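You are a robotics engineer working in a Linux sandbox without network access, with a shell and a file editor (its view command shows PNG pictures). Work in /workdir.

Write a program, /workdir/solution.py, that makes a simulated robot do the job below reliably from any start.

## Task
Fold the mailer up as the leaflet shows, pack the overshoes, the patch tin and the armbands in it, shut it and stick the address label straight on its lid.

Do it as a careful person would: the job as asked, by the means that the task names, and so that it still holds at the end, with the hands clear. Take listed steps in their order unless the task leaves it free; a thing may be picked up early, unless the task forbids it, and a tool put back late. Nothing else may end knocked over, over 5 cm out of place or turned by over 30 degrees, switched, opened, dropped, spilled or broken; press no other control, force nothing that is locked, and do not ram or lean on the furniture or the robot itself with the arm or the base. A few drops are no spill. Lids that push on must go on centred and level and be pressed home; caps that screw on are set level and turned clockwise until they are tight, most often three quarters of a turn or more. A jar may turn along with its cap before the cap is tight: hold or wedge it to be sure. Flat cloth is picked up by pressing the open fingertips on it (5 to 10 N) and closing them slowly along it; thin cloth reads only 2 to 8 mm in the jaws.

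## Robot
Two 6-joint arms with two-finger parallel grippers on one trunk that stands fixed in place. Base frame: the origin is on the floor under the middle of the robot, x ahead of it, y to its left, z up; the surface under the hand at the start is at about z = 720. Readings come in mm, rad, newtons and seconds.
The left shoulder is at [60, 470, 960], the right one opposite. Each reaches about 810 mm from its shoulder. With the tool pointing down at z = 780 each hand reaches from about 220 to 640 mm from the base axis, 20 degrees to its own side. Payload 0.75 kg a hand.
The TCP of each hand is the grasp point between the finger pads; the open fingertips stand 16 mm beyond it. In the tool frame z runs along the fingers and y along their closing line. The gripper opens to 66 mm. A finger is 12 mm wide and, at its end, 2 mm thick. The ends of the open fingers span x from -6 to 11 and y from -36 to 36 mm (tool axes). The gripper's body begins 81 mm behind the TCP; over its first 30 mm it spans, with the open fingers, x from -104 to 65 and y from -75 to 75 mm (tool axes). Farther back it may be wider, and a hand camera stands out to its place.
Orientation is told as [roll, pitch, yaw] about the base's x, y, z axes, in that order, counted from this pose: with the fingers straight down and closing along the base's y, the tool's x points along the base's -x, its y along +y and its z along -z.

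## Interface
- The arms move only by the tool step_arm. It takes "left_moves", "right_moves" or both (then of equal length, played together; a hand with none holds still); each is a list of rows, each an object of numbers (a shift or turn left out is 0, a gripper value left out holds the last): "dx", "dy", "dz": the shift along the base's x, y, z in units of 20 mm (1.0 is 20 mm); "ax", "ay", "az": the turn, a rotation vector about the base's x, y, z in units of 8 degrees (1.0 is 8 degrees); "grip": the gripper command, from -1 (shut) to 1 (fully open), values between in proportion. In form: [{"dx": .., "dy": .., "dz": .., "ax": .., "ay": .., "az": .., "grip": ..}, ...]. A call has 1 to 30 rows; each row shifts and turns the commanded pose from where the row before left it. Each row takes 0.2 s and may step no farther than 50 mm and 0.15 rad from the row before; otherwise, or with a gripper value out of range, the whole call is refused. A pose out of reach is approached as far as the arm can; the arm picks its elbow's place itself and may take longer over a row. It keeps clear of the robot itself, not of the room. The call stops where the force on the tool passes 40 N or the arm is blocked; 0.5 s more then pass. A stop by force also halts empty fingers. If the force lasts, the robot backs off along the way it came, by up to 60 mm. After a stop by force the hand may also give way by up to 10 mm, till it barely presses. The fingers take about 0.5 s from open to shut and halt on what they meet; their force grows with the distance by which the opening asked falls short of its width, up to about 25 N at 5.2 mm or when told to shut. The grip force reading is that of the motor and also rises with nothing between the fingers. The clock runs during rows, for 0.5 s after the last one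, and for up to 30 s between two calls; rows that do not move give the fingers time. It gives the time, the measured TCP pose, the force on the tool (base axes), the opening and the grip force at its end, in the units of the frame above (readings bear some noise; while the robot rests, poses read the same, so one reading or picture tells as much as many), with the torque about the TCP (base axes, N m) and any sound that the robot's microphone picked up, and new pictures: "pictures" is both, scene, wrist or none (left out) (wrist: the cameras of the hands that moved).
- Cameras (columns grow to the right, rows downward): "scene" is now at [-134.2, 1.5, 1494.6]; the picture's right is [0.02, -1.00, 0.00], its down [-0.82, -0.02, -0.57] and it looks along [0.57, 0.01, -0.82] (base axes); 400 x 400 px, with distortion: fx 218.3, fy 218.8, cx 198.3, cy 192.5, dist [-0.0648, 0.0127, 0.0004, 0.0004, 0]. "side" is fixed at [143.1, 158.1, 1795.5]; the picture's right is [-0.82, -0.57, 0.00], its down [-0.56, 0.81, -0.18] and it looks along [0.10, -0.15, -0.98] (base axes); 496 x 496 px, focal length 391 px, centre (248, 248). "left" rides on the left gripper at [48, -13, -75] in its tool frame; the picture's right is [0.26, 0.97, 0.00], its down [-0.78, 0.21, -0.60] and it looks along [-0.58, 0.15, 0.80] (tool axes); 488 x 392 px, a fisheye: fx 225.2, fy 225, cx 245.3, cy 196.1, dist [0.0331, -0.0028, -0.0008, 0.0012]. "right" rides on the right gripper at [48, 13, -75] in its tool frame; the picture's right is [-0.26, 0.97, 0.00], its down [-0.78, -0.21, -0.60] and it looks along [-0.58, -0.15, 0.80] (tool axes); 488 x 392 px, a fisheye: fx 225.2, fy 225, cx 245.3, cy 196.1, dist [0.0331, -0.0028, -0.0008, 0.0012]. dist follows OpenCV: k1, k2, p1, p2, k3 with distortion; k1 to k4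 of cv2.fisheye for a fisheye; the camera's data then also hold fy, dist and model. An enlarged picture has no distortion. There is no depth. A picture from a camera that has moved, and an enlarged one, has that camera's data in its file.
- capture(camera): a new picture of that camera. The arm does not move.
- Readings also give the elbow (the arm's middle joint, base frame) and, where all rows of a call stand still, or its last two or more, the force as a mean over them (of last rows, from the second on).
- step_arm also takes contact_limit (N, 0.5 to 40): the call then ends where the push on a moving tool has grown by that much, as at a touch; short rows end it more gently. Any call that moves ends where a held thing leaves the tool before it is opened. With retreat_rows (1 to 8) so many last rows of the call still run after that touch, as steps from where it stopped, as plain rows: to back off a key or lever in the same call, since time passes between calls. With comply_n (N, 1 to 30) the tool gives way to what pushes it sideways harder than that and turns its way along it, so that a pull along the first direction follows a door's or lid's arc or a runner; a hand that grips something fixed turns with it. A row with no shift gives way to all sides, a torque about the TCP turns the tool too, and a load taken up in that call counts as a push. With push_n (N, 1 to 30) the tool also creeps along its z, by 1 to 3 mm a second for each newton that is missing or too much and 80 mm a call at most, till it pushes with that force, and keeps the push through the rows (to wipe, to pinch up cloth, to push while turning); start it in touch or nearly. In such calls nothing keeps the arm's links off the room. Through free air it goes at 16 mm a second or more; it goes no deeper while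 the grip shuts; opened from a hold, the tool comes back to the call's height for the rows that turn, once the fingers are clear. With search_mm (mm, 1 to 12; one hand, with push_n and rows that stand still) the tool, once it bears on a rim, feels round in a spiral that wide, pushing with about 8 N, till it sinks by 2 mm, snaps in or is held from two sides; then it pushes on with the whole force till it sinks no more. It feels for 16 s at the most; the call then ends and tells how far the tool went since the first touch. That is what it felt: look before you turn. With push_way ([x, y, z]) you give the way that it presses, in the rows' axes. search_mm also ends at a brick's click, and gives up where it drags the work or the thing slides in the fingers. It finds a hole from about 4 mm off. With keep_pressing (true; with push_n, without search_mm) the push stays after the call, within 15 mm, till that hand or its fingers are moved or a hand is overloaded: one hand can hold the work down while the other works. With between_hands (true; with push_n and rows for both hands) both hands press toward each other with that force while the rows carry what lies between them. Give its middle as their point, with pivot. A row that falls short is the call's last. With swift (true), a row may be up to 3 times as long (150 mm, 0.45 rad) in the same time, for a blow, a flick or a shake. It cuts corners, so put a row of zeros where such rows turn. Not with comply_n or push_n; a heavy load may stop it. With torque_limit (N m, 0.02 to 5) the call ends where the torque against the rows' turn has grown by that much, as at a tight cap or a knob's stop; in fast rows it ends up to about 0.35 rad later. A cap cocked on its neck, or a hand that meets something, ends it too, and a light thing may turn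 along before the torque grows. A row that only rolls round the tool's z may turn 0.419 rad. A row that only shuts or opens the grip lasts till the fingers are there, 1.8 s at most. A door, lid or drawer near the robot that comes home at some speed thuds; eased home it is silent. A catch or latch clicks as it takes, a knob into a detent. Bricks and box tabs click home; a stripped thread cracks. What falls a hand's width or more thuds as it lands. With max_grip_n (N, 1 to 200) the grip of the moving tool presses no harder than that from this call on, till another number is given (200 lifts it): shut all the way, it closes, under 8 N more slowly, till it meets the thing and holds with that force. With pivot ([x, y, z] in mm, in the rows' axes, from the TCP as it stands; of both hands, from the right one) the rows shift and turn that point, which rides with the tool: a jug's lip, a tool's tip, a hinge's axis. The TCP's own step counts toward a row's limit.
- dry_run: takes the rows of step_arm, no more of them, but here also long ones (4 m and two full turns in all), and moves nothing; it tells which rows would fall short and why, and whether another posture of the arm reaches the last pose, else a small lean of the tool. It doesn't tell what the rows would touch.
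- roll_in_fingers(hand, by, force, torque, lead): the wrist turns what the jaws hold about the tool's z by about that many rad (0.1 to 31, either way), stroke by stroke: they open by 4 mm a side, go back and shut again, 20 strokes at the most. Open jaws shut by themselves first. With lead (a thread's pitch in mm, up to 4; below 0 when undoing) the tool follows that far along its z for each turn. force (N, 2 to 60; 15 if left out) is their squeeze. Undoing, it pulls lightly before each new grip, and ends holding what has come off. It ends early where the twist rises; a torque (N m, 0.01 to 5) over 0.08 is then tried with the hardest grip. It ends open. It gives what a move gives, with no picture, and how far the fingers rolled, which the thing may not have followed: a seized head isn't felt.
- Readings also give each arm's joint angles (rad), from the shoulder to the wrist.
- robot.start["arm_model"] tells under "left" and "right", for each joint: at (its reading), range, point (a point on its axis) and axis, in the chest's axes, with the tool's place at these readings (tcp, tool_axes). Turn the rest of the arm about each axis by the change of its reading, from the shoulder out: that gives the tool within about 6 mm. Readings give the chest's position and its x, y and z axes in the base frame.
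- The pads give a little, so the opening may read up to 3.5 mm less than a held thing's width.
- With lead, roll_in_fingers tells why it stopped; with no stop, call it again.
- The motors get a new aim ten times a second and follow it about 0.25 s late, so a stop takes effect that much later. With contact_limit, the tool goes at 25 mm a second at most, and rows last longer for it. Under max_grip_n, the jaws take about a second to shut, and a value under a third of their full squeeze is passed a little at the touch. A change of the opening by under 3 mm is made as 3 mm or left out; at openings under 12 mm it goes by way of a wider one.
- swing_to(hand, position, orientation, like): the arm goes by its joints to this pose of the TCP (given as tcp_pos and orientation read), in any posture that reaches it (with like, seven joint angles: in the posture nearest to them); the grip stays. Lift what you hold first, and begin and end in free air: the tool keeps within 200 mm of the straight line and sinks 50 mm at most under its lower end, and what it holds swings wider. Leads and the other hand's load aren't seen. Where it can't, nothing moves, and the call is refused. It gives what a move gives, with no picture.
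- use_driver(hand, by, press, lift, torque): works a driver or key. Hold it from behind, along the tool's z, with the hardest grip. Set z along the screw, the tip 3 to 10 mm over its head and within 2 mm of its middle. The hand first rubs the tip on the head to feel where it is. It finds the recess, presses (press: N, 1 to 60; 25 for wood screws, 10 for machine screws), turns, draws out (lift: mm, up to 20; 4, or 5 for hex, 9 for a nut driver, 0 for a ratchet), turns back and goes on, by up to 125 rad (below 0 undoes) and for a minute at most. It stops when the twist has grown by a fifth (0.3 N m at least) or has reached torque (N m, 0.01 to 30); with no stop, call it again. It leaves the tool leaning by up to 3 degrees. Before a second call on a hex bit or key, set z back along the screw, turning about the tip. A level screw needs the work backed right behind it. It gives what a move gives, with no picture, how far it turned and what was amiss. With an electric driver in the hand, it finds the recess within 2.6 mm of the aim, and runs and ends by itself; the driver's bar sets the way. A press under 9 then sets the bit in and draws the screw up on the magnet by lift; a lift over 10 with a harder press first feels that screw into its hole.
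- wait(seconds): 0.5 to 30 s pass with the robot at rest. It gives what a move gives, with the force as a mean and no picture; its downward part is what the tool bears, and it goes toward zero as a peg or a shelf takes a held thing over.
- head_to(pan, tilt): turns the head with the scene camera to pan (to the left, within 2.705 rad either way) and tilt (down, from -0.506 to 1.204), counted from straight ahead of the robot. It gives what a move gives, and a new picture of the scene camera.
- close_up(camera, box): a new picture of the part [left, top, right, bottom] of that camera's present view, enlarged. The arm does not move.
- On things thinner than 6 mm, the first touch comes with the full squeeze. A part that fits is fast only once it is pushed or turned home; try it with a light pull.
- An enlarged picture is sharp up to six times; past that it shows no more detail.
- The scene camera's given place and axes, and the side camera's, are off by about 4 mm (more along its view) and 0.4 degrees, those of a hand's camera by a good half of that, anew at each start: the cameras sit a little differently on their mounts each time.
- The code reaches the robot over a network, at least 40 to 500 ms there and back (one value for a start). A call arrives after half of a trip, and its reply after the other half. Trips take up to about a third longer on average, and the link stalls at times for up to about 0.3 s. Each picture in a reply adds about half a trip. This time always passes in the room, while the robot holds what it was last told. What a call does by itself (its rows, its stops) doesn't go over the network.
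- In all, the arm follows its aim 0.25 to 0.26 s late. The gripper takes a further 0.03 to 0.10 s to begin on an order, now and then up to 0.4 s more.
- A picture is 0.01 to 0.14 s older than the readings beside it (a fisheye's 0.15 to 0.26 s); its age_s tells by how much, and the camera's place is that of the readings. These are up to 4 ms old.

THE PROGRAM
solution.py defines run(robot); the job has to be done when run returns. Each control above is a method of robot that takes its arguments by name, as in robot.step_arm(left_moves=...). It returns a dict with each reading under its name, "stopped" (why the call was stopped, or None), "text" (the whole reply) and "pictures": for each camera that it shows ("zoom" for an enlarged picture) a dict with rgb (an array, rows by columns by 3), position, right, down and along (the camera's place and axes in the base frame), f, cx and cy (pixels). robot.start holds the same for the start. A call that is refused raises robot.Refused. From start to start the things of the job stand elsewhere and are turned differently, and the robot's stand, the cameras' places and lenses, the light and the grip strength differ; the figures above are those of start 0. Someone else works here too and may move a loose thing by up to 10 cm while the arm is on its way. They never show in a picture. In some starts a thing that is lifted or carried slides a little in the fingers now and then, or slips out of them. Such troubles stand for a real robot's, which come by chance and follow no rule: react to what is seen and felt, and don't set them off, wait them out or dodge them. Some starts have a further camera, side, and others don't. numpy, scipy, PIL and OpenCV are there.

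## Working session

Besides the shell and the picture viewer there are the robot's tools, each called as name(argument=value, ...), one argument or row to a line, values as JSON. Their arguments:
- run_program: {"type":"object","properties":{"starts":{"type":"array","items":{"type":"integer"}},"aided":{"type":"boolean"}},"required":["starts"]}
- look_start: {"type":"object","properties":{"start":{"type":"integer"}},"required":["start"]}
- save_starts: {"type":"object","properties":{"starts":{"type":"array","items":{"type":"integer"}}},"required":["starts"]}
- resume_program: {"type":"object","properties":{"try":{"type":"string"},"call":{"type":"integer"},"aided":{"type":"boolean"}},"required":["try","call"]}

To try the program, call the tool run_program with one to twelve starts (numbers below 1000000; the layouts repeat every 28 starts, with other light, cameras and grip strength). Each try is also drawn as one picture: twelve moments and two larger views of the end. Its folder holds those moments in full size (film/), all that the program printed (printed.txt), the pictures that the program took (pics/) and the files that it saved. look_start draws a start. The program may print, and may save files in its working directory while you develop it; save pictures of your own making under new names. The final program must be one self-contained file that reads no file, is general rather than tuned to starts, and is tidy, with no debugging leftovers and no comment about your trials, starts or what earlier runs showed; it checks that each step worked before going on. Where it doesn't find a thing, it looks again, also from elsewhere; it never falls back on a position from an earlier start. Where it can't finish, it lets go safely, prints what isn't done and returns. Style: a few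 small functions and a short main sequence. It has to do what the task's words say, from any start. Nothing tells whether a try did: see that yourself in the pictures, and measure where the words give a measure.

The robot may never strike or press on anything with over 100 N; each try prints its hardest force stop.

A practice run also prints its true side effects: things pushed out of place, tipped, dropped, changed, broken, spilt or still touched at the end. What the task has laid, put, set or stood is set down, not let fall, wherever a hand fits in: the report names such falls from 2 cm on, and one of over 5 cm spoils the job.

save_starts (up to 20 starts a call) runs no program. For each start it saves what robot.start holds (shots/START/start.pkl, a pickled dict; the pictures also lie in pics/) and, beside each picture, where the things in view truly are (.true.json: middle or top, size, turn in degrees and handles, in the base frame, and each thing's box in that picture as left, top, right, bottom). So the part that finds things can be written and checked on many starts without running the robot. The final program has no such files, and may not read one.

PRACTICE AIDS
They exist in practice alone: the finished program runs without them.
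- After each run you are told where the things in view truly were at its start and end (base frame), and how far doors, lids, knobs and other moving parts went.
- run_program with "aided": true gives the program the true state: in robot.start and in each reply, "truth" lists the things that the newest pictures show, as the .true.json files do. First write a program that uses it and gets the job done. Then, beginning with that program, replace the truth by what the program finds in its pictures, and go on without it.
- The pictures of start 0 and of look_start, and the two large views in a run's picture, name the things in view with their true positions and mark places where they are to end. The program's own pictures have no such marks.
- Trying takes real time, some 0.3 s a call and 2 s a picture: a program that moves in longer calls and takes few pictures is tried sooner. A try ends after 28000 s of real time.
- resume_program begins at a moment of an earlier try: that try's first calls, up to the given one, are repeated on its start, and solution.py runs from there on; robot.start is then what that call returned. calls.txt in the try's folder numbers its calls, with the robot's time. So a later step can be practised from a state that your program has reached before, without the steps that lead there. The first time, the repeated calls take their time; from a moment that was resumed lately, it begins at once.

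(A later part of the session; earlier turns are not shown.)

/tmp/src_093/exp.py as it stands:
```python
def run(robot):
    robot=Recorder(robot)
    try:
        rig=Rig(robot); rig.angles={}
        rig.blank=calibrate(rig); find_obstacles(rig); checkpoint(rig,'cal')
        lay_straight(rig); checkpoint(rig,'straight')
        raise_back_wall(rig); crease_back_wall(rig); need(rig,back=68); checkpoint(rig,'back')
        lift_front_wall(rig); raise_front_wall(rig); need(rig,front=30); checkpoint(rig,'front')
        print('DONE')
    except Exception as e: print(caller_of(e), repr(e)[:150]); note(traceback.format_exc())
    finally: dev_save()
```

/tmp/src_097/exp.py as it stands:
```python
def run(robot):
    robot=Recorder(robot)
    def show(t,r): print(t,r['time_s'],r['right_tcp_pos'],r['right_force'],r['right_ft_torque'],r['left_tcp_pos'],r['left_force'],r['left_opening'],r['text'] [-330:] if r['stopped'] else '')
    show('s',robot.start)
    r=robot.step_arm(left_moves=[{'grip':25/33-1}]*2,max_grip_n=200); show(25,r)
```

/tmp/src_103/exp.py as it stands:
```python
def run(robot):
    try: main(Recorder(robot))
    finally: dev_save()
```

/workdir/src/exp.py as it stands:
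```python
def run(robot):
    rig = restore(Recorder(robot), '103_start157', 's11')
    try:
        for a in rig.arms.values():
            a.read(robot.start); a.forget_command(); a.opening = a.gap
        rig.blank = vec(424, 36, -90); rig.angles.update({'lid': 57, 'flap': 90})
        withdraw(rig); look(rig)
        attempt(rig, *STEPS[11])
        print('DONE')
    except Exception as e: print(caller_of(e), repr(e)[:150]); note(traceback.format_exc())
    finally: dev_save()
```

```bash
cd /workdir && cat src/g_sides.py src/h_pack.py src/i_lid.py
```

```text
# ---------------------------------------------------------------- the side walls

def right_back_wall(rig, hand):
    """Push the back wall upright by a wing."""
    def at(angle, u):
        return spot(rig, hand, on_panel("back", {"back": angle}, u, 172, -7)[0], (104, 38, 95))

    rig.grip(**{hand: 0})
    rig.swing(**{hand: shifted(at(58, 175), vec(0, 0, 30))})
    rig.work(step=12, **{hand: [at(58, 108), at(75, 108), at(95, 108)]})
    rep(rig,'upright',hand)
    rig.move(step=12, **{hand: [at(78, 115), shifted(at(70, 175), vec(0, 0, 30))]})
    rig.angles["back"] = 86
    leave(rig, hand)
    look(rig)


def leaning(lean, yaw=180):
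    """Aim of a hand that works on a side from outside, with its jaws across the wall."""
    return tool(0, 9, 0) @ DOWN @ tool(90, lean, yaw)


def tipped(rig, pose, degrees):
    """A pose turned with the mailer as its front is raised."""
    at, B = place_of(*rig.blank)
    edge, R = at + 55 * B[:, 1], turn(-np.radians(degrees) * B[:, 0])
    return edge + R @ (pose[0] - edge), R @ pose[1]


def raise_side(rig, hand):
    """Tip the mailer to get a finger under a side, and stand its outer wall up."""
    inward = place_of(*rig.blank)[1][:, 0] * -SIDE[hand]
    holder, held = OTHER[hand], rig.arms[OTHER[hand]].goal

    def at(u, v, z, lean, push=0, yaw=0):
        return pushing(spot(rig, hand, (u, v, z), leaning(lean, yaw), -1, 60), push * inward)

    rig.grip(**{hand: 60})
    rig.swing(**{hand: at(240, -22, 130, 38)})
    rig.work(**{holder: [tipped(rig, held, angle) for angle in (0, 9, 18, 27)]})
    rep(rig,'tipped',holder)
    rig.move(step=10, **{hand: [at(240, -22, 45, 38), at(226, -22, 20, 38)]})
    rig.work(step=5, **{hand: at(206, -22, 18, 38, 1)})
    rep(rig,'under',hand,-1)
    rig.work(step=5, **{hand: [at(202, -20, 19, 37, 2), at(198, -17, 22, 35, 2), at(194, -14, 25, 32, 2), at(190, -10, 28, 30, 2)],
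                        holder: [tipped(rig, held, 17), tipped(rig, held, 8), held[:2], held]})
    rep(rig,'bent',hand,-1)
    rig.work(step=5, **{hand: [at(u, -5, z, lean, 3, yaw) for u, z, lean, yaw in (
        (172, 28, 28, 0), (160, 42, 26, -5), (146, 60, 26, -12), (123, 76, 26, -20), (98, 84, 24, -25), (82, 85, 22, -30), (73, 83, 22, -30))]})
    rig.call("wait", seconds=3)
    rep(rig,'stood',hand,-1)
    rig.move(step=12, **{hand: [at(125, -5, 90, 22, 0, -25), at(190, -5, 135, 15)]})
    rig.angles.update({f"{hand} outer": 50, f"{hand} top": 20})
    leave(rig, hand)
    look(rig, f"{hand} outer", f"{hand} top")
    need(rig, f"{hand} outer", 30)


def on_side(rig, hand, outer, roll, radius, off, lean, opening):
    """Pose with the inner fingertip at the underside of a side's inner wall."""
    top = min(roll, 85)
    angles = {"right outer": outer, "right top": top, "right inner": roll - top}
    return spot(rig, hand, on_panel("right inner", angles, 163.2 + radius, -8, -off)[0], leaning(lean), -1, opening)


def roll_over(rig, hand):
    """Push a side's inner wall over with the inner finger; the outer wall rises with it."""
    start = on_side(rig, hand, 45, 22, 36, 26, 15, 66)
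    rig.swing(**{hand: shifted(start, vec(0, 0, 70))})
    rig.move(**{hand: start})
    for way in (((60, 45, 36, 3, 15), (75, 60, 38, 3, 15)), ((90, 75, 40, 2, 12),), ((92, 100, 41, 2, 10),), ((92, 120, 42, 2, 6),)):
        rig.work(**{hand: [on_side(rig, hand, *point, 66) for point in way]})
        rep(rig,str(way[-1][:2]),hand,-1)


def roll_again(rig, hand):
    """A side that has been rolled before is slack, so the outer finger has to stand the outer wall up."""
    def outer_tip(u, z, lean, opening):
        return spot(rig, hand, (u, -8, z), leaning(lean), 1, opening)

    rig.swing(**{hand: outer_tip(150, 130, 15, 66)})
    rig.work(jaws={hand: 60}, **{hand: outer_tip(146, 48, 15, 60)})
    rep(rig,'again',hand,1)
    rig.work(step=5, **{hand: outer_tip(100, 47, 15, 60)})
    rep(rig,'again',hand,1)
    rig.work(step=5, jaws={hand: 54}, **{hand: outer_tip(97, 42, 9, 54)})
    rep(rig,'again',hand,1)


def roll_side(rig, hand):
    """Roll a side's inner wall over the ears, and pinch it to the outer wall until the tabs click."""
    def at(u, z, opening, lean=0, force=0):
        return pressing(spot(rig, hand, (u, -8, z), leaning(lean), -1, opening), force)

    rig.grip(**{hand: 66})
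    (roll_again if rig.angle(f"{hand} top") + rig.angle(f"{hand} inner") > 42 else roll_over)(rig, hand)
    rig.angles.update({f"{hand} {name}": 48 for name in ("outer", "top", "inner")})
    rig.work(step=4, jaws={hand: 46}, **{hand: on_side(rig, hand, 92, 138, 43, 2, 3, 46)})
    for u, z, opening in ((58, 16, 38), (68, 14, 26), (77, 14, 17), (85, 14, 9)):
        rig.work(step=3, jaws={hand: opening}, **{hand: at(u, z, opening, 0, 2 * (opening < 20))})
        rep(rig,opening,hand,-1)
    for lean in (7, 9, 11):
        if rig.clicks >= 2:
            break
        rig.grip(**{hand: 16})
        rig.work(step=3, **{hand: at(81.5, 16, 16, lean)})
        rig.grip(**{hand: 0})
        rig.work(step=3, **{hand: at(85, 16, 9, -7, 5)})
        rep(rig,'rolled',hand,-1)
    rig.work(step=5, jaws={hand: 30}, **{hand: at(74.5, 18, 30)})
    rig.move(step=10, **{hand: at(74.5, 110, 30)})
    leave(rig, hand)
    note('clicks', rig.clicks)
    if not rig.clicks:
        raise Trouble(f"the {hand} side has not clicked in")
    rig.clicks = 0
    rig.angles.update({f"{hand} {name}": 90 for name in ("outer", "top", "inner", "front ear", "back ear")}, back=90)
    look(rig)


def places_for_side(rig, hand):
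    """Where the mailer leaves room to get a hand under a side, and where to fold the side; the label feeder is on the right."""
    def with_card(*more):
        return np.vstack([footprint(rig), *[rim(vec(*corners) * [SIDE[hand], 1], 15.0)[0, :, :2] for corners in more]])

    side = (95, -55), (225, -55), (240, -10), (225, 55), (95, 55)
    wish = vec(385, 0, -90)
    if hand == "right":
        low_hand = (180, -50), (240, -100), (285, -100), (335, -55), (335, 0), (180, 0)
        wish = best_place(rig, wish, (-16, 0), with_card(side, low_hand), 12, 140, [UNDER_DECK])
    place = best_place(rig, wish, (0, 0), with_card(side))
    return wish if hand == "right" else place, place


def fold_side(rig, hand):
    """Fold a front ear in and roll the side over both ears, while the other hand holds the front wall upright."""
    holder = OTHER[hand]
    take_front_wall(rig, holder)
    roomy, place = places_for_side(rig, hand)
    if rig.angle(f"{hand} front ear") < 60:
        carry(rig, holder, place, 10)
        fold_ear(rig, hand, "front")
    if rig.angle(f"{hand} outer") < 30:
        carry(rig, holder, roomy, 10)
        raise_side(rig, hand)
    if rig.angle(f"{hand} inner") < 80:
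        carry(rig, holder, place, 10)
        if hand == "left":
            right_back_wall(rig, hand)
        roll_side(rig, hand)
    if is_tray(rig):
        carry(rig, holder, rig.tray, 1)
    free_front_wall(rig, holder)
# ---------------------------------------------------------------- the goods

# length and width of each thing, and its place in the mailer: how far to the left, and the height of what it lies on
GOODS = {"overshoes": (85, 48, -24, 3), "patch tin": (48, 48, -28, 20), "armbands": (60, 36, 33, 3)}


def over_good(place, azimuth, z):
    """Pose of a hand whose jaws close across an azimuth, leant as the standing lid asks for."""
    return vec(*place[:2], z), tool(azimuth, 11, azimuth + 180)


def best_azimuth(rig, name, place):
    """The way round a thing that leaves the left hand and its wrist most room."""
    at, B = place_of(*rig.blank)
    tall = [UNDER_DECK, rig.obstacles["leaflet"], (*(at + 55 * B[:, 1])[:2], rig.blank[2], 272, 30)]
    outline = vec((-140, 24), (-140, -24), (-45, 76), (-45, -76), (0, 76), (0, -76), (45, 24), (45, -24))

    def worth(azimuth):
        p, R = over_good(place, azimuth, BOARD + 4)
        q = joints_for("left", p - R @ TIP, R)
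        if q is None:
            return -999
        return min(40, 150 * np.minimum(q - LIMITS[0], LIMITS[1] - q).min(), room(rig, (*place[:2], azimuth), outline, tall)) - 3 * q[5]
    return max(place[2] + np.arange(0, 360, 30 if name == "patch tin" else 180), key=worth)


def holds(rig, name):
    return "left" in rig.taken and abs(rig.arms["left"].gap + 1.5 - GOODS[name][1]) < 4


def in_mailer(rig, place):
    return room(rig, place, vec((0, 0)), [(*rig.blank, 170, 105)]) < -10


def pick(rig, name, place):
    """Take a thing by its sides with the left hand."""
    floor = BOARD if room(rig, place, vec((0, 0)), [rig.obstacles["board"]]) < 5 else TABLE
    azimuth = best_azimuth(rig, name, place)
    rig.grip(left=66)
    rig.swing(left=over_good(place, azimuth, floor + 110))
    for _ in range(3):
        rig.move(left=over_good(place, azimuth, floor + 50))
        before, place = place, good_at_hand(rig, name, floor + 8)
        twist = 0 if name == "patch tin" else (place[2] - azimuth + 90) % 180 - 90
        azimuth += twist
        if np.linalg.norm(place[:2] - before[:2]) > 40 or abs(twist) > 30:
            raise Trouble(f"the {name} has been moved")
        if np.linalg.norm(place[:2] - before[:2]) < 10 and abs(twist) < 12:
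            break
    rig.move(left=over_good(place, azimuth, floor + 28))
    rig.settle("left", within=2)
    rig.move(step=8, left=over_good(place, azimuth, floor + 4))
    rig.grip(left=0)
    note('grasp', azimuth, rig.miss('left'), rig.arms['left'].gap)
    rig.taken["left"] = rig.arms["left"].goal
    if not holds(rig, name):
        rig.taken.clear()
        raise Trouble(f"the {name} is not held well")
    rig.move(step=10, left=over_good(place, azimuth, floor + 110))


def slid_by(rig, name):
    """How far toward the lid a held thing sticks out of the fingers; one that is felt but not seen counts as centred."""
    tip = rig.arms["left"].pose()[0]
    try:
        return (good_at_hand(rig, name, tip[2] + 4)[:2] - tip[:2]) @ place_of(*rig.blank)[1][:2, 1]
    except Trouble:
        return 0.0


def lay(rig, name):
    """Lay the thing that the left hand holds in its place in the mailer."""
    _, width, left, floor = GOODS[name]

    def inside(u, v, z):
        return spot(rig, "left", (u, v, z), (0, 11, 180))

    approach(rig, lambda: {"left": inside(260, -30, 125)})
    rig.move(step=15, left=[inside(150, -30, 110), inside(left, -20, 95), inside(left, 0, 75)])
    rig.settle("left", within=2)
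    if not holds(rig, name):
        raise Trouble(f"the {name} is not in the hand")
    v = 2 - np.clip(slid_by(rig, name), -20, 12)
    rig.move(step=10, left=[inside(left, v, 72), inside(left, v, floor + 16)])
    rig.work(step=4, left=pressing(inside(left, v, floor + 4), 3))
    rep(rig,('laid',v),'left')
    rig.work(left=rig.arms["left"].pose())
    rig.grip(left=width + 8)
    rig.taken.clear()
    rig.move(step=12, left=[inside(left, v - 4, floor + 25), inside(left, -5, 75)])
    place = good_at_hand(rig, name, TABLE + floor + 8)
    note('lies', place_of(*rig.blank)[1][:2,:2].T @ (place[:2]-rig.blank[:2]), (place[2]-rig.blank[2])%180)
    rig.move(step=12, left=[inside(left, -20, 95), inside(150, -30, 110), inside(260, -30, 125)])
    if not in_mailer(rig, place):
        raise Trouble(f"the {name} is not in the mailer")


def pack(rig, name):
    """Put a thing into the mailer, from wherever it is now."""
    if not holds(rig, name):
        rig.taken.clear()
        rig.swing(**REST)
        fetch_tray(rig)
        place = find_good(rig, name)
        if in_mailer(rig, place):
            return
        pick(rig, name, place)
    lay(rig, name)
# ---------------------------------------------------------------- flap, wings and lid

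def on_side_wall(rig, hand, back=0.0):
    return backed(spot(rig, hand, (89.5, -20, 51), (0, 45, 0)), back)


def take_side_wall(rig, hand):
    """Hold the mailer by a side wall, with the hand leant away from the lid, and in its place."""
    rig.grip(**{hand: 36})
    approach(rig, lambda: {hand: shifted(on_side_wall(rig, hand, 70), vec(0, 0, 30))})
    rig.move(step=12, **{hand: [on_side_wall(rig, hand, 55), on_side_wall(rig, hand)]})
    pinch(rig, hand, "side wall", 8.5)
    rig.work(**{hand: pressing(on_side_wall(rig, hand), 4)})
    rep(rig,'side taken',hand)
    carry(rig, hand, rig.tray if strayed(rig) else rig.blank, 4)


def free_side_wall(rig, hand):
    rig.work(**{hand: rig.arms[hand].pose()})
    rig.grip(**{hand: 36})
    leave(rig, hand, 70, 20)


def strayed(rig):
    return np.any(np.abs(rig.blank - rig.tray) > [25, 40, 12])


def fetch_tray(rig):
    """Bring the open mailer back to its place if it has been moved."""
    look(rig)
    if strayed(rig):
        hand = "left" if rig.blank[1] > rig.tray[1] else "right"
        take_side_wall(rig, hand)
        free_side_wall(rig, hand)
        rig.swing(**REST)


def crease_flap(rig, hand):
    """Take the tuck flap from the side and bend it far over."""
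    def at(angle, u=60):
        p, R = on_panel("flap", {"back": 90, "lid": rig.angle("lid"), "flap": angle}, u, 221.5 + 35)
        return spot(rig, hand, p, R @ rot_z(np.radians(np.interp(angle, (0, 90), (15, 5)))) @ tool(90, 90, 180))

    rig.grip(**{hand: 44})
    rig.swing(**{hand: at(rig.angle("flap"), 170)})
    rig.move(step=12, **{hand: at(rig.angle("flap"))})
    pinch(rig, hand, "flap")
    rep(rig,'flap taken',hand)
    rig.work(**{hand: [at(angle) for angle in np.linspace(rig.angle("flap"), 120, 7)[1:]]})
    rig.call("wait", seconds=6)
    rep(rig,'flap bent',hand)
    rig.work(**{hand: [at(angle) for angle in (100, 85, 72)]})
    rig.grip(**{hand: 24})
    rig.move(step=15, **{hand: at(72, 190)})
    rig.angles["flap"] = 70
    leave(rig, hand)
    look(rig, "flap")
    need(rig, "flap", 55)


def fold_wing(rig, hand):
    """Swing a wing round its crease and keep it there for a while."""
    def at(angle, radius=43, up=0):
        p = on_panel("right wing", {"back": 90, "lid": rig.angle("lid"), "right wing": angle}, 82.3 + radius, 170 + up, -6)[0]
        return spot(rig, hand, p, (np.interp(angle, (0, 160), (88, 68)), 56, np.interp(angle, (0, 160), (75, 58))))

    rig.grip(**{hand: 0})
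    rig.swing(**{hand: at(-18, 105, 30)})
    rig.move(step=15, **{hand: at(-30, 48)})
    rig.work(**{hand: [at(angle) for angle in (0, 35, 70, 105, 135, 160)]})
    rig.call("wait", seconds=5)
    rep(rig,'wing',hand)
    rig.move(step=12, **{hand: [at(135), at(105), at(65), at(25, 100, 30)]})
    rig.angles[f"{hand} wing"] = 90
    leave(rig, hand)
    look(rig, f"{hand} wing")
    need(rig, f"{hand} wing", 70)


def fold_lid_side(rig, hand):
    """Fold a wing in, and the flap if it still stands out, while the other hand holds the mailer."""
    take_side_wall(rig, OTHER[hand])
    if rig.angle("flap") < 55:
        crease_flap(rig, hand)
    fold_wing(rig, hand)
    free_side_wall(rig, OTHER[hand])


def astride(rig, lid, flap, tilt, opening, above=0.0):
    """Pose of the left hand with one fingertip on the lid and one on the flap, so that the two stand at these angles."""
    def way(degrees):
        return vec(0, np.sin(np.radians(degrees)), -np.cos(np.radians(degrees)))

    ridge = on_panel("lid", {"back": 90, "lid": lid}, 0, 221.5)[0] - 2.8 * way(lid + flap / 2 - 90)
    rear, front = np.tan(np.radians([lid - tilt, lid + flap - 180 - tilt]))
    depth = opening / (rear - front)
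    return spot(rig, "left", ridge + (depth - above) * way(tilt) + depth * (rear + front) / 2 * way(tilt + 90), (0, tilt, -90))


def on_lid(rig, lid):
    """Pose of the open left hand with its rear fingertip on the lid."""
    return spot(rig, "left", on_panel("lid", {"back": 90, "lid": lid}, 0, 188, -1.5)[0], (0, 10, -90), 1, 66)


def tuck_flap(rig):
    """Bring the lid down with its flap bent inward, until the flap is behind the front wall."""
    lids, tilts = (0, 10, 25, 40, 52, 61, 68), (0, 2, 7, 14, 21, 26, 30)
    start = np.clip(rig.angle("lid"), 0, 45) * (rig.angle("lid") > 10)

    def at(lid, flap, opening, above=0):
        return astride(rig, lid, flap, np.interp(lid, lids, tilts), opening, above)

    rig.grip(left=42)
    approach(rig, lambda: {"left": at(start, 90, 42, 60)})
    rig.move(left=shifted(at(start, 90, 42, 34), vec(9, 0, 0)))
    rig.settle("left", within=2)
    rep(rig,'over','left',1)
    rig.work(step=5, left=shifted(at(start, 110, 42), vec(8, 0, 0)))
    rep(rig,'astride','left',1)
    force = 3
    for lid in [lid for lid in lids if lid > start] + [lids[-1]]:
        rig.work(step=5, jaws={"left": 38}, left=pushing(at(lid, 112, 38), force * rig.arms["left"].goal[1][:, 2]))
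        rep(rig,(lid,round(force,1),round(rig.miss("left")[2])),'left',1)
        if rig.arms["left"].gap > 43:
            raise Trouble("the flap is caught between the fingers")
        force = np.clip(force + 0.3 * (rig.miss("left")[2] + 6), 3, 8)
    rig.work(step=5, jaws={"left": 66}, left=pressing(on_lid(rig, 73), force))
    rep(rig,'opened','left',1)


def lid_angle(rig):
    """How far the lid is shut, from how high its far edge stands at the front and at the back in a view from the side."""
    def patch_at(u, v, heights):
        return cv2.remap(patches, np.float32([project(pic, at + np.array([(u, v, z) for z in heights]) @ B.T)]), None, cv2.INTER_NEAREST)[0]

    rig.grip(left=66)
    approach(rig, lambda: {"left": spot(rig, "left", (175, 0, 75), (90, 25, 90))})
    pic, (at, B) = hand_look(rig, "left"), place_of(*rig.blank)
    leave(rig, "left", 20, 30)
    patches = np.float32(cv2.connectedComponents(cv2.morphologyEx(np.uint8(tealness(smooth(pic)) > 0.07), cv2.MORPH_CLOSE, disc(2)))[1])
    heights, mailer = np.arange(40, 190, 0.5), patch_at(-94, 0, [30])[0]
    tops = [heights[patch_at(82, v, heights) == mailer].max(initial=0) for v in (-40, -5, 35)]
    note('lid tops', np.array(tops)); WRIST.append(('lid', pic, rig.blank, tops, 0))
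    if mailer == 0 or min(tops) < 50:
        raise Trouble("the hand does not see the lid")
    return 90 - np.degrees(np.arctan(max((tops[0] - tops[2]) / 75, (tops[1] - tops[2]) / 40 - 0.1)))


def shut_lid(rig):
    """Tuck the flap in and press the lid home."""
    if rig.angle("lid") < 25:
        fetch_tray(rig)
    if rig.angle("lid") < 70:
        tuck_flap(rig)
    else:
        rig.grip(left=66)
        approach(rig, lambda: {"left": shifted(on_lid(rig, 73), vec(0, 0, 70))})
        rig.move(left=on_lid(rig, 70))
    rig.angles.update({"lid": 90, "flap": 90, "left wing": 90, "right wing": 90})
    rig.work(step=5, left=[pressing(on_lid(rig, lid), newtons) for lid, newtons in ((80, 5), (90, 6), (90, 12))])
    rig.call("wait", seconds=10)
    rep(rig,'pressed','left',1)
    lift(rig, "left", 80)
    rep(rig,'free','left',1)
    leave(rig, "left")
    rig.angles["lid"] = lid_angle(rig)
    need(rig, "lid", 85)


def keep_shut(rig):
    """Press the lid home again if it has come up."""
    rig.angles["lid"] = lid_angle(rig)
    if rig.angle("lid") < 85:
        shut_lid(rig)
```

```bash
cd /workdir && cat src/j_label.py src/e_look.py src/head.txt
```

```text
# ---------------------------------------------------------------- the label

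LID_TOP = 65.0
PINCH = vec(21, -32, 0)     # where the label is held, from its middle
SAG = vec(-1.7, 2.5, -2)    # by how much a label that sags from its corner seems shifted and turned
LABEL_SPOT = (20, 1)        # where the leaflet shows it on the lid


def take_label(rig):
    """Pinch the corner that overhangs the feeder, from the side, and peel the label off."""
    def pose(u, v, z, lean=47):
        at, B = place_of(*place, FEEDER_TOP)
        return at + B @ (PINCH + [u, v, z]), tool(place[2] + 180, lean, place[2] + 90)

    def still_there():
        at = vec(*place[:2], FEEDER_TOP)
        now = label_in(scene_zoom(rig, at, 90), grid(at, (70, 70), 2, FEEDER_TOP), place[2] + np.arange(-15, 16, 3))
        return now if now is not None and np.abs(now - place).max() < 10 else None

    rig.swing(**REST)
    look(rig)
    for _ in range(3):
        place = find_label(rig)
        rig.grip(right=20)
        rig.swing(right=pose(45, 0, 80))
        rig.move(step=10, right=[pose(30, 0, 30), pose(30, 0, 0)])
        rig.settle("right")
        now = still_there()
        if now is not None:
            place = now
            break
        rig.move(right=pose(45, 0, 80))
        rig.swing(right=REST["right"])
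    else:
        raise Trouble("the label does not keep still")
    rig.move(step=4, right=[pose(24, 0, 0), pose(0, 0, -2)])
    rig.grip(right=0)
    label_truth(rig,('pinched', place_of(*place)[1].T @ (rig.arms['right'].pose()[0] - vec(*place[:2], FEEDER_TOP))))
    taken = rig.arms["right"].goal
    rig.work(step=4, right=[pose(0, -2, 12), pose(0, -4, 40, 55), pose(0, -4, 90, 70)])
    label_truth(rig,'peeled')
    rig.move(step=15, right=spot(rig, "right", (LABEL_SPOT[0] + 16, PINCH[1], LID_TOP + 90), (90, 72, 0)))
    if still_there() is not None:
        raise Trouble("the label has stayed on the feeder")
    rig.taken["right"] = taken


def label_offset(rig, height, droop):
    """How far the label is from its place on the lid, in mm and degrees."""
    at, B = place_of(*rig.blank)
    middle = at + B @ vec(*LABEL_SPOT, LID_TOP + height)
    pic = scene_zoom(rig, at + [0, 0, LID_TOP], 130)
    place = label_in(pic, grid(middle, (80, 80), 2, middle[2]), rig.blank[2] + np.arange(-60, 61, 3), droop)
    if place is None:
        raise Trouble("the label does not show at the lid")
    off = vec(*(place[:2] - middle[:2]) @ B[:2, :2], place[2] - rig.blank[2])
    note('label off', off); WRIST.append(('label', pic, place, rig.blank, off))
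    return off


def lay_label(rig):
    """Lay the label on the lid, its left edge first, and keep it there with the left hand while the right lets go."""
    def pose(reach, z, lean):
        u, v, _ = vec(*LABEL_SPOT, 0) + shift + rot_z(np.radians(twist)) @ vec(reach - 30, PINCH[1], 0)
        return spot(rig, "right", (u, v, LID_TOP + z), (90 + twist, lean, twist))

    if not rig.taken:
        return
    shift, twist = np.zeros(3), 0.0
    approach(rig, lambda: {"right": pose(46, 90, 72)})
    for _ in range(4):
        rig.move(step=10, right=pose(46, 42, 72))
        rig.settle("right")
        off = label_offset(rig, 30, 24) - SAG
        label_truth(rig,'over')
        shift, twist = rot_z(np.radians(-off[2])) @ (shift - [*off[:2], 0]), twist - off[2]
        if abs(off[2]) < 1.5:
            break
    rig.work(step=3, right=[pose(46, 20, 72), pose(48, 12, 69), pose(49, 7, 62)])
    rig.grip(left=0)
    rig.swing(left=on_label(rig, -18, -10, 70))
    press(rig, 6, left=on_label(rig, -18, -10))
    p, R = pose(49, 7, 62)
    free = p + 6 * R[:, 1] * np.sign(R[2, 1]), R
    rig.work(step=2, jaws={"right": 12}, right=free)
    rig.taken.clear()
    rig.work(step=4, right=backed(free, 50))
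    label_truth(rig,'free')
    leave(rig, "right", 30, 30)
    lift(rig, "left", 20)


def on_label(rig, u, v, z=0):
    return spot(rig, "left", (-LABEL_SPOT[0] - u, LABEL_SPOT[1] + v, LID_TOP + z), (90, 15, 0))


def rub_label(rig):
    """Press the label on, spot by spot."""
    for u in (-19, 0, 19):
        rig.move(left=on_label(rig, -70, -20, 70))
        look(rig)
        off = label_offset(rig, 0, 0)
        label_truth(rig,'row')
        for v in (28, 9, -10, -29):
            press(rig, 6, left=on_label(rig, u + off[0], v + off[1]))
            lift(rig, "left", 22)
    leave(rig, "left", 0, 40)
    look(rig)
    label_truth(rig,'done')


def check_label(rig):
    look(rig)
    off = label_offset(rig, 0, 0)
    if np.any(np.abs(off) > [10, 10, 4]):
        raise Trouble(f"the label is {np.hypot(*off[:2]):.0f} mm and {abs(off[2]):.0f} degrees off its place")
# ---------------------------------------------------------------- seeing how the mailer stands

def cut_edges(name):
    """The sides of a panel that are cuts and not creases."""
    outline = np.array(PANELS[name][3], float)
    creases = [(point, axis) for own, (parent, point, axis, _) in PANELS.items() if parent and name in (own, parent)]
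    sides = np.stack([outline, np.roll(outline, -1, 0)], 1)
    return sides[[all(np.abs((side - point) @ [axis[1], axis[0]]).max() > 0.1 for point, axis in creases) for side in sides]]


CUTS = {name: cut_edges(name).reshape(-1, 2) for name in PANELS}


def draw_mailer(pic, place, angles):
    """Where a picture would show the card's faces, at twice its size; cut edges show the card's core."""
    shapes = []
    for name, (p, R) in panel_poses(place_of(*place), angles).items():
        face, cuts = np.array(PANELS[name][3]) @ R[:, :2].T + p, CUTS[name] @ R[:, :2].T + p
        sight = face.mean(0) - pic["position"]
        shapes.append((sight @ pic["along"], len(face), np.vstack([face - MID * np.sign(sight @ R[:, 2]) * R[:, 2], cuts])))
    shapes.sort(key=lambda shape: -shape[0])
    pixels = np.round(16 * (2 * project(pic, np.vstack([shape[2] for shape in shapes])) + 0.5)).astype(np.int32)
    image = np.zeros(2 * np.array(pic["rgb"].shape[:2]), np.uint8)
    for depth, corners, points in shapes:
        own, pixels = pixels[:len(points)], pixels[len(points):]
        cv2.polylines(image, list(own[corners:].reshape(-1, 2, 2)), False, 0, max(1, round(5 * pic["f"] / depth)), shift=4)
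        cv2.fillPoly(image, [own[:corners]], 255, shift=4)
    return image


def as_seen_in(other, pic, image):
    """An image that belongs to another picture from the same place, redrawn for this picture."""
    rows, columns = np.indices(pic["rgb"].shape[:2])
    rays = np.stack([(columns - pic["cx"]) / pic["f"], (rows - pic["cy"]) / pic["f"], np.ones_like(rows)], -1)
    at = project(other, other["position"] + 1000 * rays @ np.array([pic[k] for k in AXES]))
    return cv2.remap(image, at.astype(np.float32), None, cv2.INTER_LINEAR)


def wood_level(pic):
    """How bright the table is in a picture."""
    rgb = smooth(pic)
    return np.percentile(np.r_[rgb[tealness(rgb) < -0.2][:, 0], 150], 60)


def is_tray(rig):
    return rig.angle("right inner") > 80


def card_in(rig, pic):
    """Where a picture shows card, and where it tells anything: not on the black arms or the leaflet's drawings."""
    rgb, near = smooth(pic), np.ones((5, 5))
    teal, green = tealness(rgb), rgb[..., 1] - rgb[..., 0]
    card = np.uint8(teal > 0.07)
    edge = cv2.morphologyEx(card, cv2.MORPH_GRADIENT, near)
    card = np.where(edge, 2 * green > cv2.dilate(green, near) + cv2.erode(green, near), card)
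    dark = (np.abs(teal + 0.02) < 0.11) & (rgb[..., 1] < 0.8 * wood_level(pic))
    hidden = cv2.dilate(cv2.morphologyEx(np.uint8(dark), cv2.MORPH_OPEN, near), near)
    if is_tray(rig):
        at, B = place_of(*rig.blank)
        middle = vec((-70, -47, 65), (70, -47, 65), (70, 47, 65), (-70, 47, 65), (70, -47, 30), (-70, -47, 30)) @ B.T + at
        cv2.fillConvexPoly(hidden, cv2.convexHull(np.int32(project(pic, middle))), 1)
    return np.float32(card), np.float32(1 - np.maximum(hidden, as_seen_in(rig.leaflet, pic, rig.drawings)))


class Sight:
    """A picture of the mailer, to be explained by its place and the angles of some of its creases."""

    def __init__(self, rig, pic, names):
        self.pic, self.names, self.angles = pic, names, rig.angles
        self.card, self.known = card_in(rig, pic)
        self.guess = np.r_[rig.blank, [rig.angle(name) for name in names]]
        self.spread = np.r_[20, 20, 8, [10] * len(names)]
        self.pixel = (vec(*rig.blank[:2], TABLE) - pic["position"]) @ pic["along"] / pic["f"]

    def misfit(self, x, coarse):
        drawn = draw_mailer(self.pic, x[:3], {**self.angles, **dict(zip(self.names, x[3:]))})
        off = (cv2.resize(drawn, self.card.shape[::-1], interpolation=cv2.INTER_AREA) / np.float32(255) - self.card) * self.known
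        off = cv2.GaussianBlur(cv2.resize(off, None, fx=1 / coarse, fy=1 / coarse, interpolation=cv2.INTER_AREA), (0, 0), 1.0)
        return np.r_[off.ravel() * np.float32(coarse * self.pixel / 3), np.float32((x - self.guess) / self.spread)]

    def cost(self, x, coarse=1):
        off = self.misfit(x, coarse)
        return off @ off

    def refine(self, x, levels, count):
        """Fit the first few values, from coarse to fine."""
        for coarse in levels:
            off = self.misfit(x, coarse)
            steps = np.diag(np.r_[1, 1, 0.4, [1.5] * len(self.names)])[:count] * coarse**0.7
            slope = np.stack([self.misfit(x + step, coarse) - self.misfit(x - step, coarse) for step in steps]) / 2
            for _ in range(3):
                x = x - np.clip(np.linalg.solve(slope @ slope.T, slope @ off), -4, 4) @ steps
                off = self.misfit(x, coarse)
        return x

    def scan(self, x, k):
        """Try a crease at every angle."""
        return min((np.r_[x[:k], angle, x[k + 1:]] for angle in np.r_[x[k], -10:130:5]), key=lambda x: self.cost(x, 2))


def explain(rig, pic, unsure, reach):
    """Take the mailer's place, within a reach, and its angles from a picture; gives how much of it stays unexplained."""
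    loose = [name for name in ("back", "front") if rig.angle(name) > 5]
    if is_tray(rig):
        loose = ["lid", "flap"] if rig.angle("lid") < 70 else []
    names = list(unsure) + [name for name in loose if name not in unsure]
    sight = Sight(rig, pic, names)
    shifts = [np.r_[x, y, yaw, [0] * len(names)] for x in range(-reach, reach + 1, 24) for y in range(-reach, reach + 1, 24)
              for yaw in range(-reach // 4, reach // 4 + 1, 10)]
    nearest = min(sight.guess + shifts, key=lambda x: sight.cost(x, 10))
    fits = []
    for x, levels in ((sight.guess, ()), (sight.guess, (8, 5)), (nearest, (20, 20, 10, 10, 5))):
        x = sight.refine(x, levels, 3)
        for k in range(len(unsure)):
            x = sight.scan(x, 3 + k)
        fits.append(sight.refine(x, (4, 2, 2), len(x)))
    x = sight.refine(min(fits, key=sight.cost), (1,), len(x))
    rig.blank, rig.angles = x[:3], {**rig.angles, **dict(zip(names, x[3:]))}
    return sight.cost(x)


def mailer_picture(rig, margin):
    """An enlarged picture of the head's camera with all of the mailer in it."""
    poses = panel_poses(place_of(*rig.blank), rig.angles)
    points = np.vstack([np.array(PANELS[name][3]) @ R[:, :2].T + p for name, (p, R) in poses.items()])
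    low, high = points.min(0), points.max(0)
    return scene_zoom(rig, (low + high) / 2, max(high - low) / 2 + margin)


def look(rig, *unsure):
    """See where the mailer is and how far these creases are folded; gives how far it is from where it was taken to be."""
    before, angles = rig.blank, rig.angles
    for reach in (0, 120, 0):
        last = rig.blank
        doubt = explain(rig, mailer_picture(rig, 45 + reach), unsure, reach)
        seen(rig, last, doubt, unsure)
        if doubt < 250 and np.linalg.norm(rig.blank - last) < 30:
            break
    if doubt > 600:
        rig.blank, rig.angles = before, angles
        raise Trouble("the mailer does not look as it should")
    return np.linalg.norm((rig.blank - before) * [1, 1, 2])


def need(rig, crease, least):
    """Make sure that a crease has been seen to stand at least at an angle."""
    if rig.angle(crease) < least:
        raise Trouble(f"the {crease} crease stands at only {rig.angle(crease):.0f} degrees")


def approach(rig, poses):
    """Swing hands to poses that go with the mailer, and anew if it has been moved meanwhile."""
    for _ in range(4):
        rig.swing(**poses())
        if look(rig) < 15:
            return
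    raise Trouble("the mailer does not keep still")


# ---------------------------------------------------------------- finding the other things

FEEDER_TOP = TABLE + 75
BOARD = TABLE + 9
DECK = vec(182, 0, 835)     # the front edge of the robot's own deck, which hides some of the table
UNDER_DECK = (DECK[0] - 100, 0, 0, 200, 1400)
LABEL_EDGES = rim(oblong(60, 80), 3.0)


def is_wood(rgb):
    return tealness(rgb) < -0.14


def is_pale(pic, rgb):
    return (np.abs(tealness(rgb) + 0.03) < 0.09) & (rgb[..., 2] > 0.75 * wood_level(pic))


def over_deck(pic, points):
    """Which points the head's camera sees over the deck."""
    ray, edge = points - pic["position"], DECK - pic["position"]
    return ray[..., 0] * edge[2] < (edge[0] + 8) * ray[..., 2]


def light_to_dark(deep, inner, outer, far):
    return (inner - outer)[..., 2] / 15 * (far[..., 2] < 0.75 * inner[..., 2]) * (np.abs(tealness(inner) + 0.03) < 0.12)


def heading(R):
    return np.degrees(np.arctan2(R[1, 0], R[0, 0]))


def label_in(pic, points, yaws, droop=0.0):
    """The label's place on a level grid, by its edges; it may droop to its left. None if it does not show."""
    def pose(x):
        return vec(x[0], x[1], points[0, 0, 2]), rot_z(np.radians(x[2])) @ turn(np.radians([x[3], x[4], 0]))

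    pale = cv2.morphologyEx(np.uint8(is_pale(pic, colours(pic, points))), cv2.MORPH_CLOSE, disc(4))
    place, match = search(points, 2.0 * pale - 1, oblong(60, 80), yaws, 8)
    x, _, count = fit_edges(lambda x: [(pic, *put(LABEL_EDGES, pose(x)))], np.r_[place, 0, -droop], [5, 5, 6] + [0.1 + droop / 4] * 2,
                            (12, 6, 3, 2), light_to_dark)
    note('label', x, round(match, 2), round(count / LABEL_EDGES.shape[1], 2))
    return x[:3] if match > 0.4 and count > 0.5 * LABEL_EDGES.shape[1] else None


def views_of(rig, hand, middle, half):
    """Pictures of a part of the table: from the head, then from two places of a hand."""
    yield scene_zoom(rig, middle, half)
    for aside in (70, -70):
        rig.grip(**{hand: 66})
        rig.swing(**{hand: (middle + [-50, aside, 190], tool(0, 0, 0))})
        pic = hand_look(rig, hand)
        rig.swing(**{hand: REST[hand]})
        yield pic


def find_label(rig):
    """The place of the label on its feeder, with its free end toward the robot."""
    middle = vec(420, -330, FEEDER_TOP)
    for pic in views_of(rig, "right", middle, 290):
        place = label_in(pic, grid(middle, (230, 280), 2, FEEDER_TOP), range(-180, 0, 3))
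        if place is not None:
            return place
    raise Trouble("the label is not to be seen")


def find_board(rig):
    middle = vec(430, 420, BOARD)
    pic, points = scene_zoom(rig, middle, 330), grid(middle, (280, 320), 4, BOARD)
    rgb = colours(pic, points)
    pale = cv2.morphologyEx(np.uint8(is_pale(pic, rgb)), cv2.MORPH_CLOSE, disc(9))
    return search(points, np.where(pale, 1.0, -1.0 * is_wood(rgb)), oblong(150, 270), range(0, 180, 3), 15)[0]


def find_leaflet(rig):
    """The middle of the strip of table behind the leaflet's foot; notes where its drawings show."""
    pic, points = scene_zoom(rig, vec(690, 40, 850), 470), grid((660, 40), (170, 480), 5, TABLE)
    card = cv2.dilate(draw_mailer(pic, rig.blank, rig.angles)[::2, ::2], disc(3))
    rig.leaflet, rig.drawings = pic, cv2.dilate(np.uint8((tealness(smooth(pic)) > 0.05) & (card == 0)), disc(2))
    table = is_wood(colours(pic, points)) | (sample(card, project(pic, points)) > 0)
    return search(points, 1.0 - 2 * table, oblong(100, 420), range(-30, 31, 2), 25)[0]


def survey(rig):
    """Find the mailer, and what it and the hands have to keep clear of, each as x, y, yaw, length and width."""
    for pan in (0.0, 0.0, 0.15, -0.15):
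        rig.blank = calibrate(rig, pan)
        if rig.blank is not None:
            break
    else:
        raise Trouble("the flat mailer is not to be seen")
    label = find_label(rig)
    at, B = place_of(*label)
    rig.obstacles = {"leaflet": (*find_leaflet(rig), 100, 420), "board": (*find_board(rig), 150, 270), "label": (*label, 60, 80),
                     "feeder": (*(at + 43 * B[:, 1])[:2], label[2], 120, 118)}
    rig.tray = best_place(rig, vec(390, 10, -90), (0, 0), vec((190, -70), (190, -30), (190, 10), (-120, 0)), 0)
    note(rig.obstacles, rig.tray)


def is_good(name, pic, rgb):
    """Where a thing's own colours show, on a grid of 2 mm."""
    r, g, b = np.moveaxis(rgb, -1, 0)
    if name == "patch tin":
        return (g < 0.68 * r) & (b > 0.72 * g) & (r > 0.4 * wood_level(pic))
    if name == "armbands":
        return (g - b > 2.5 * np.abs(r - g)) & (b < 0.72 * g)
    dark = (np.abs(tealness(rgb) + 0.03) < 0.11) & (g < 0.58 * wood_level(pic))
    logo = cv2.morphologyEx(np.uint8((g > 0.62 * r) & (g < 0.92 * r) & (b < 0.62 * g)), cv2.MORPH_OPEN, disc(2))
    logo &= cv2.morphologyEx(np.uint8(dark), cv2.MORPH_CLOSE, disc(10))
    return (dark | (logo > 0)) & (cv2.dilate(logo, disc(24)) > 0)


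def good_in(name, pic, points, yaws, frame=(np.zeros(3), np.eye(3))):
    """A thing's place on a grid of 2 mm that lies in a frame at half its height, and how well it fits."""
    length, width = GOODS[name][:2]
    own = seen = True
    for z in (-7, 7):
        level = (points + [0, 0, z]) @ frame[1].T + frame[0]
        rgb = np.where(("model" in pic or over_deck(pic, level)[..., None]), colours(pic, level), np.nan)
        seen = seen & np.isfinite(rgb[..., 0])
        mask = cv2.morphologyEx(np.uint8(binary_fill_holes(is_good(name, pic, rgb))), cv2.MORPH_OPEN, disc(1))
        own = own & cv2.morphologyEx(mask, cv2.MORPH_CLOSE, disc(9), borderValue=0)
    round_one = 24 * np.stack([rot_z(a)[:2, 0] for a in np.linspace(0, 2 * np.pi, 24)])
    outline, yaws = (round_one, [0]) if length == width else (oblong(length, width), yaws)
    place, match = search(points, (2.0 * own - 1) * seen, outline, yaws, 10)
    return place, match * (4 * own.sum() > 0.3 * length * width)


def find_good(rig, name):
    middle = vec(420, 300, BOARD + 8)
    for pic in views_of(rig, "left", middle, 400):
        place, match = good_in(name, pic, grid(middle, (270, 390), 2, middle[2]), range(0, 180, 6))
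        note('found', name, place, round(match, 2)); WRIST.append((name, pic, None, 0, place))
        if match > 0.25:
            return place
    raise Trouble(f"the {name} cannot be found")


def good_at_hand(rig, name, height):
    """The place of a thing whose middle is at a height, as the left hand sees it below or between its fingers."""
    pic = hand_look(rig, "left")
    p, R = rig.arms["left"].pose()
    at, B = place_of(*p[:2], heading(R), height)
    place, match = good_in(name, pic, grid((0, 0), (100, 80), 2, 0), range(-90, 90, 2), (at, B))
    note('at hand', name, place, round(match, 2)); WRIST.append((name, pic, (at, B), rig.arms["left"].gap, place))
    if match < 0.3:
        raise Trouble(f"the hand does not see the {name}")
    return np.r_[(at + B @ vec(*place[:2], 0))[:2], heading(R) + place[2]]
"""Fold a roll-end mailer, pack three things in it, shut it and label its lid.

The flat blank serves to calibrate both arms and the cameras. From then on the head's camera follows the mailer's place
and the angles of its creases; one hand holds the card while the other folds it. Lengths are in mm, forces in newtons.
"""
```

```bash
cd /workdir && cp src/full.txt src/exp.py && sh tools/mk.sh && cat tools/near.py && cat tools/off.py && python3 tools/near.py 103 2>&1 | tail -60
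```

```text
"""near.py RUN... : where hands came close to the feeder / board / leaflet / deck in a run (from the call log)"""
import sys,pickle,re,glob,numpy as np
sys.path.insert(0,'/workdir'); sys.path.insert(0,'/workdir/tools')
src=''.join(open(f).read()+'\n' for f in sorted(glob.glob('/workdir/src/[a-z]_*.py'))+['/workdir/src/dev.py']); exec(src)
for run in sys.argv[1:]:
  for d in sorted(glob.glob('/workdir/runs/'+run+'*')):
    L=pickle.load(open(d+'/log.pkl','rb')); n0,cp=pickle.load(open(d+'/cp_survey.pkl','rb'))
    notes=[(int(m.group(1)),m.group(2)) for m in re.finditer(r'\[(\d+)\] (?:SEE (?!approach)|CHECKPOINT )(\w+)',open(d+'/notes.txt').read())]
    arms={}
    for h,a in cp['arms'].items(): arms[h]=Arm.__new__(Arm); arms[h].__dict__.update(a)
    f=cp['obstacles']['feeder']; things=[('feeder',vec(f[0],f[1],757),(120,118,75),f[2])]
    worst={}; prev={h:a.q for h,a in arms.items()}
    for k,(n,kw,r,t) in enumerate(L):
        if k<n0 or 'left_tcp_pos' not in r: continue
        for a in arms.values(): a.read(r)
        hs=[h for h in arms if h+'_moves' in kw]
        if not hs: continue
        for s in (0.33,0.66,1):
            qs={h:prev[h]+s*(a.q-prev[h]) for h,a in arms.items()}
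            for dist,w in clearances({h:a.pose(qs[h]) for h,a in arms.items()},{h:a.gap for h,a in arms.items()},qs,things=things,only=hs,far=15)[:3]:
                if dist<6 and not w.endswith('finger-finger'):
                    nxt=next((x for c,x in notes if c>=k+1),'')
                    key=(nxt,w.replace('right','R').replace('left','L')); worst[key]=min(worst.get(key,(99,)),(round(dist),k+1))
        prev={h:a.q for h,a in arms.items()}
    print(d.split('/')[-1],np.round(f[:3]),'; '.join(f'{a}:{b} {v[0]}@{v[1]}' for (a,b),v in worst.items()))
import sys,pickle,glob,numpy as np,itertools
src=''.join(open(f).read()+'\n' for f in sorted(glob.glob('/workdir/src/[a-z]_*.py'))+['/workdir/src/dev.py']); exec(src)
def mkrig(blank,angles={}):
    class R: start=pickle.load(open('/workdir/shots/9/start.pkl','rb'))
    rig=Rig(R); rig.blank=vec(*blank); rig.angles=dict(angles); return rig
def clear(rig,poses,gaps,fingers=True,skip=(),n=4,only=None,things=()):
    qs={h:rig.arms[h].solve(*p[:2]) for h,p in poses.items()}
    c=clearances({h:p[:2] for h,p in poses.items()},gaps,qs,panel_poses(place_of(*rig.blank),rig.angles),things=things,fingers=fingers,only=only)
    return [(round(d),w) for d,w in c if not any(s in w for s in skip)][:n]
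def ik(rig,h,p):
    q=rig.arms[h].solve(*p[:2])
    return None if q is None else (np.round(q,2).tolist(), round(np.degrees(apart(rig.arms[h].pose(q),p)[1])))
103_start131 [ 351. -272. -105.] roll_side:L rail-R fish 2@262; roll_side:R rail-L fish 3@318; s13:R fish-deck 3@512; s13:R finger-feeder 1@516
103_start132 [ 438. -452. -129.] raise_front_wall:L fish-R rail 6@170; roll_side:L rail-R fish 2@263; roll_side:R rail-L fish 2@326; s13:R finger-feeder 1@527
103_start133 [ 496. -387.  -68.] roll_side:L rail-R fish 3@264; roll_side:R rail-L fish 1@318; s7:L d405-leaflet 5@350; s13:R finger-feeder 1@521
103_start134 [ 480. -253.  -99.] roll_side:L rail-R fish 3@262; roll_side:R rail-L fish 2@316; s13:R finger-feeder 1@519
103_start135 [ 406. -259.  -78.] roll_side:L rail-R fish 3@255; roll_side:R rail-L fish 2@316; s13:R finger-feeder 3@515
103_start136 [ 391. -315. -118.] roll_side:L rail-R fish 4@255; roll_side:R rail-L fish 3@315; s13:R finger-feeder 1@512
103_start137 [ 425. -250.  -52.] fold_ear:R fish-feeder -2@185; roll_side:L rail-R fish 3@264; roll_side:R rail-L fish 3@325; s9:L rail-deck 2@417; s13:R finger-feeder 3@530
103_start138 [ 434. -361.  -97.] roll_side:L rail-R fish 4@255; roll_side:R rail-L fish 2@314; s13:R finger-feeder 2@515
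103_start139 [ 432. -219.  -63.] pry:R d405-L rail 5@101; pry:L rail-R d405 5@101; fold_ear:R fish-feeder -1@208; fold_ear:R rail-feeder 5@210; roll_side:L rail-R fish 3@287; roll_side:R rail-L fish 1@347; s13:R finger-feeder 2@543
103_start156 [ 401. -357.  -85.] roll_side:L rail-R fish 1@261; roll_side:R rail-L fish 2@320; s13:R finger-feeder 3@524
103_start157 [ 417. -248.  -73.] roll_side:L rail-R fish 2@255; roll_side:R rail-L fish 3@316
103_start173 [ 444. -199.  -87.] fold_ear:R fish-feeder 2@175; roll_side:L rail-R fish 3@257; roll_side:R rail-L fish 2@321; s13:R finger-feeder 0@515
```

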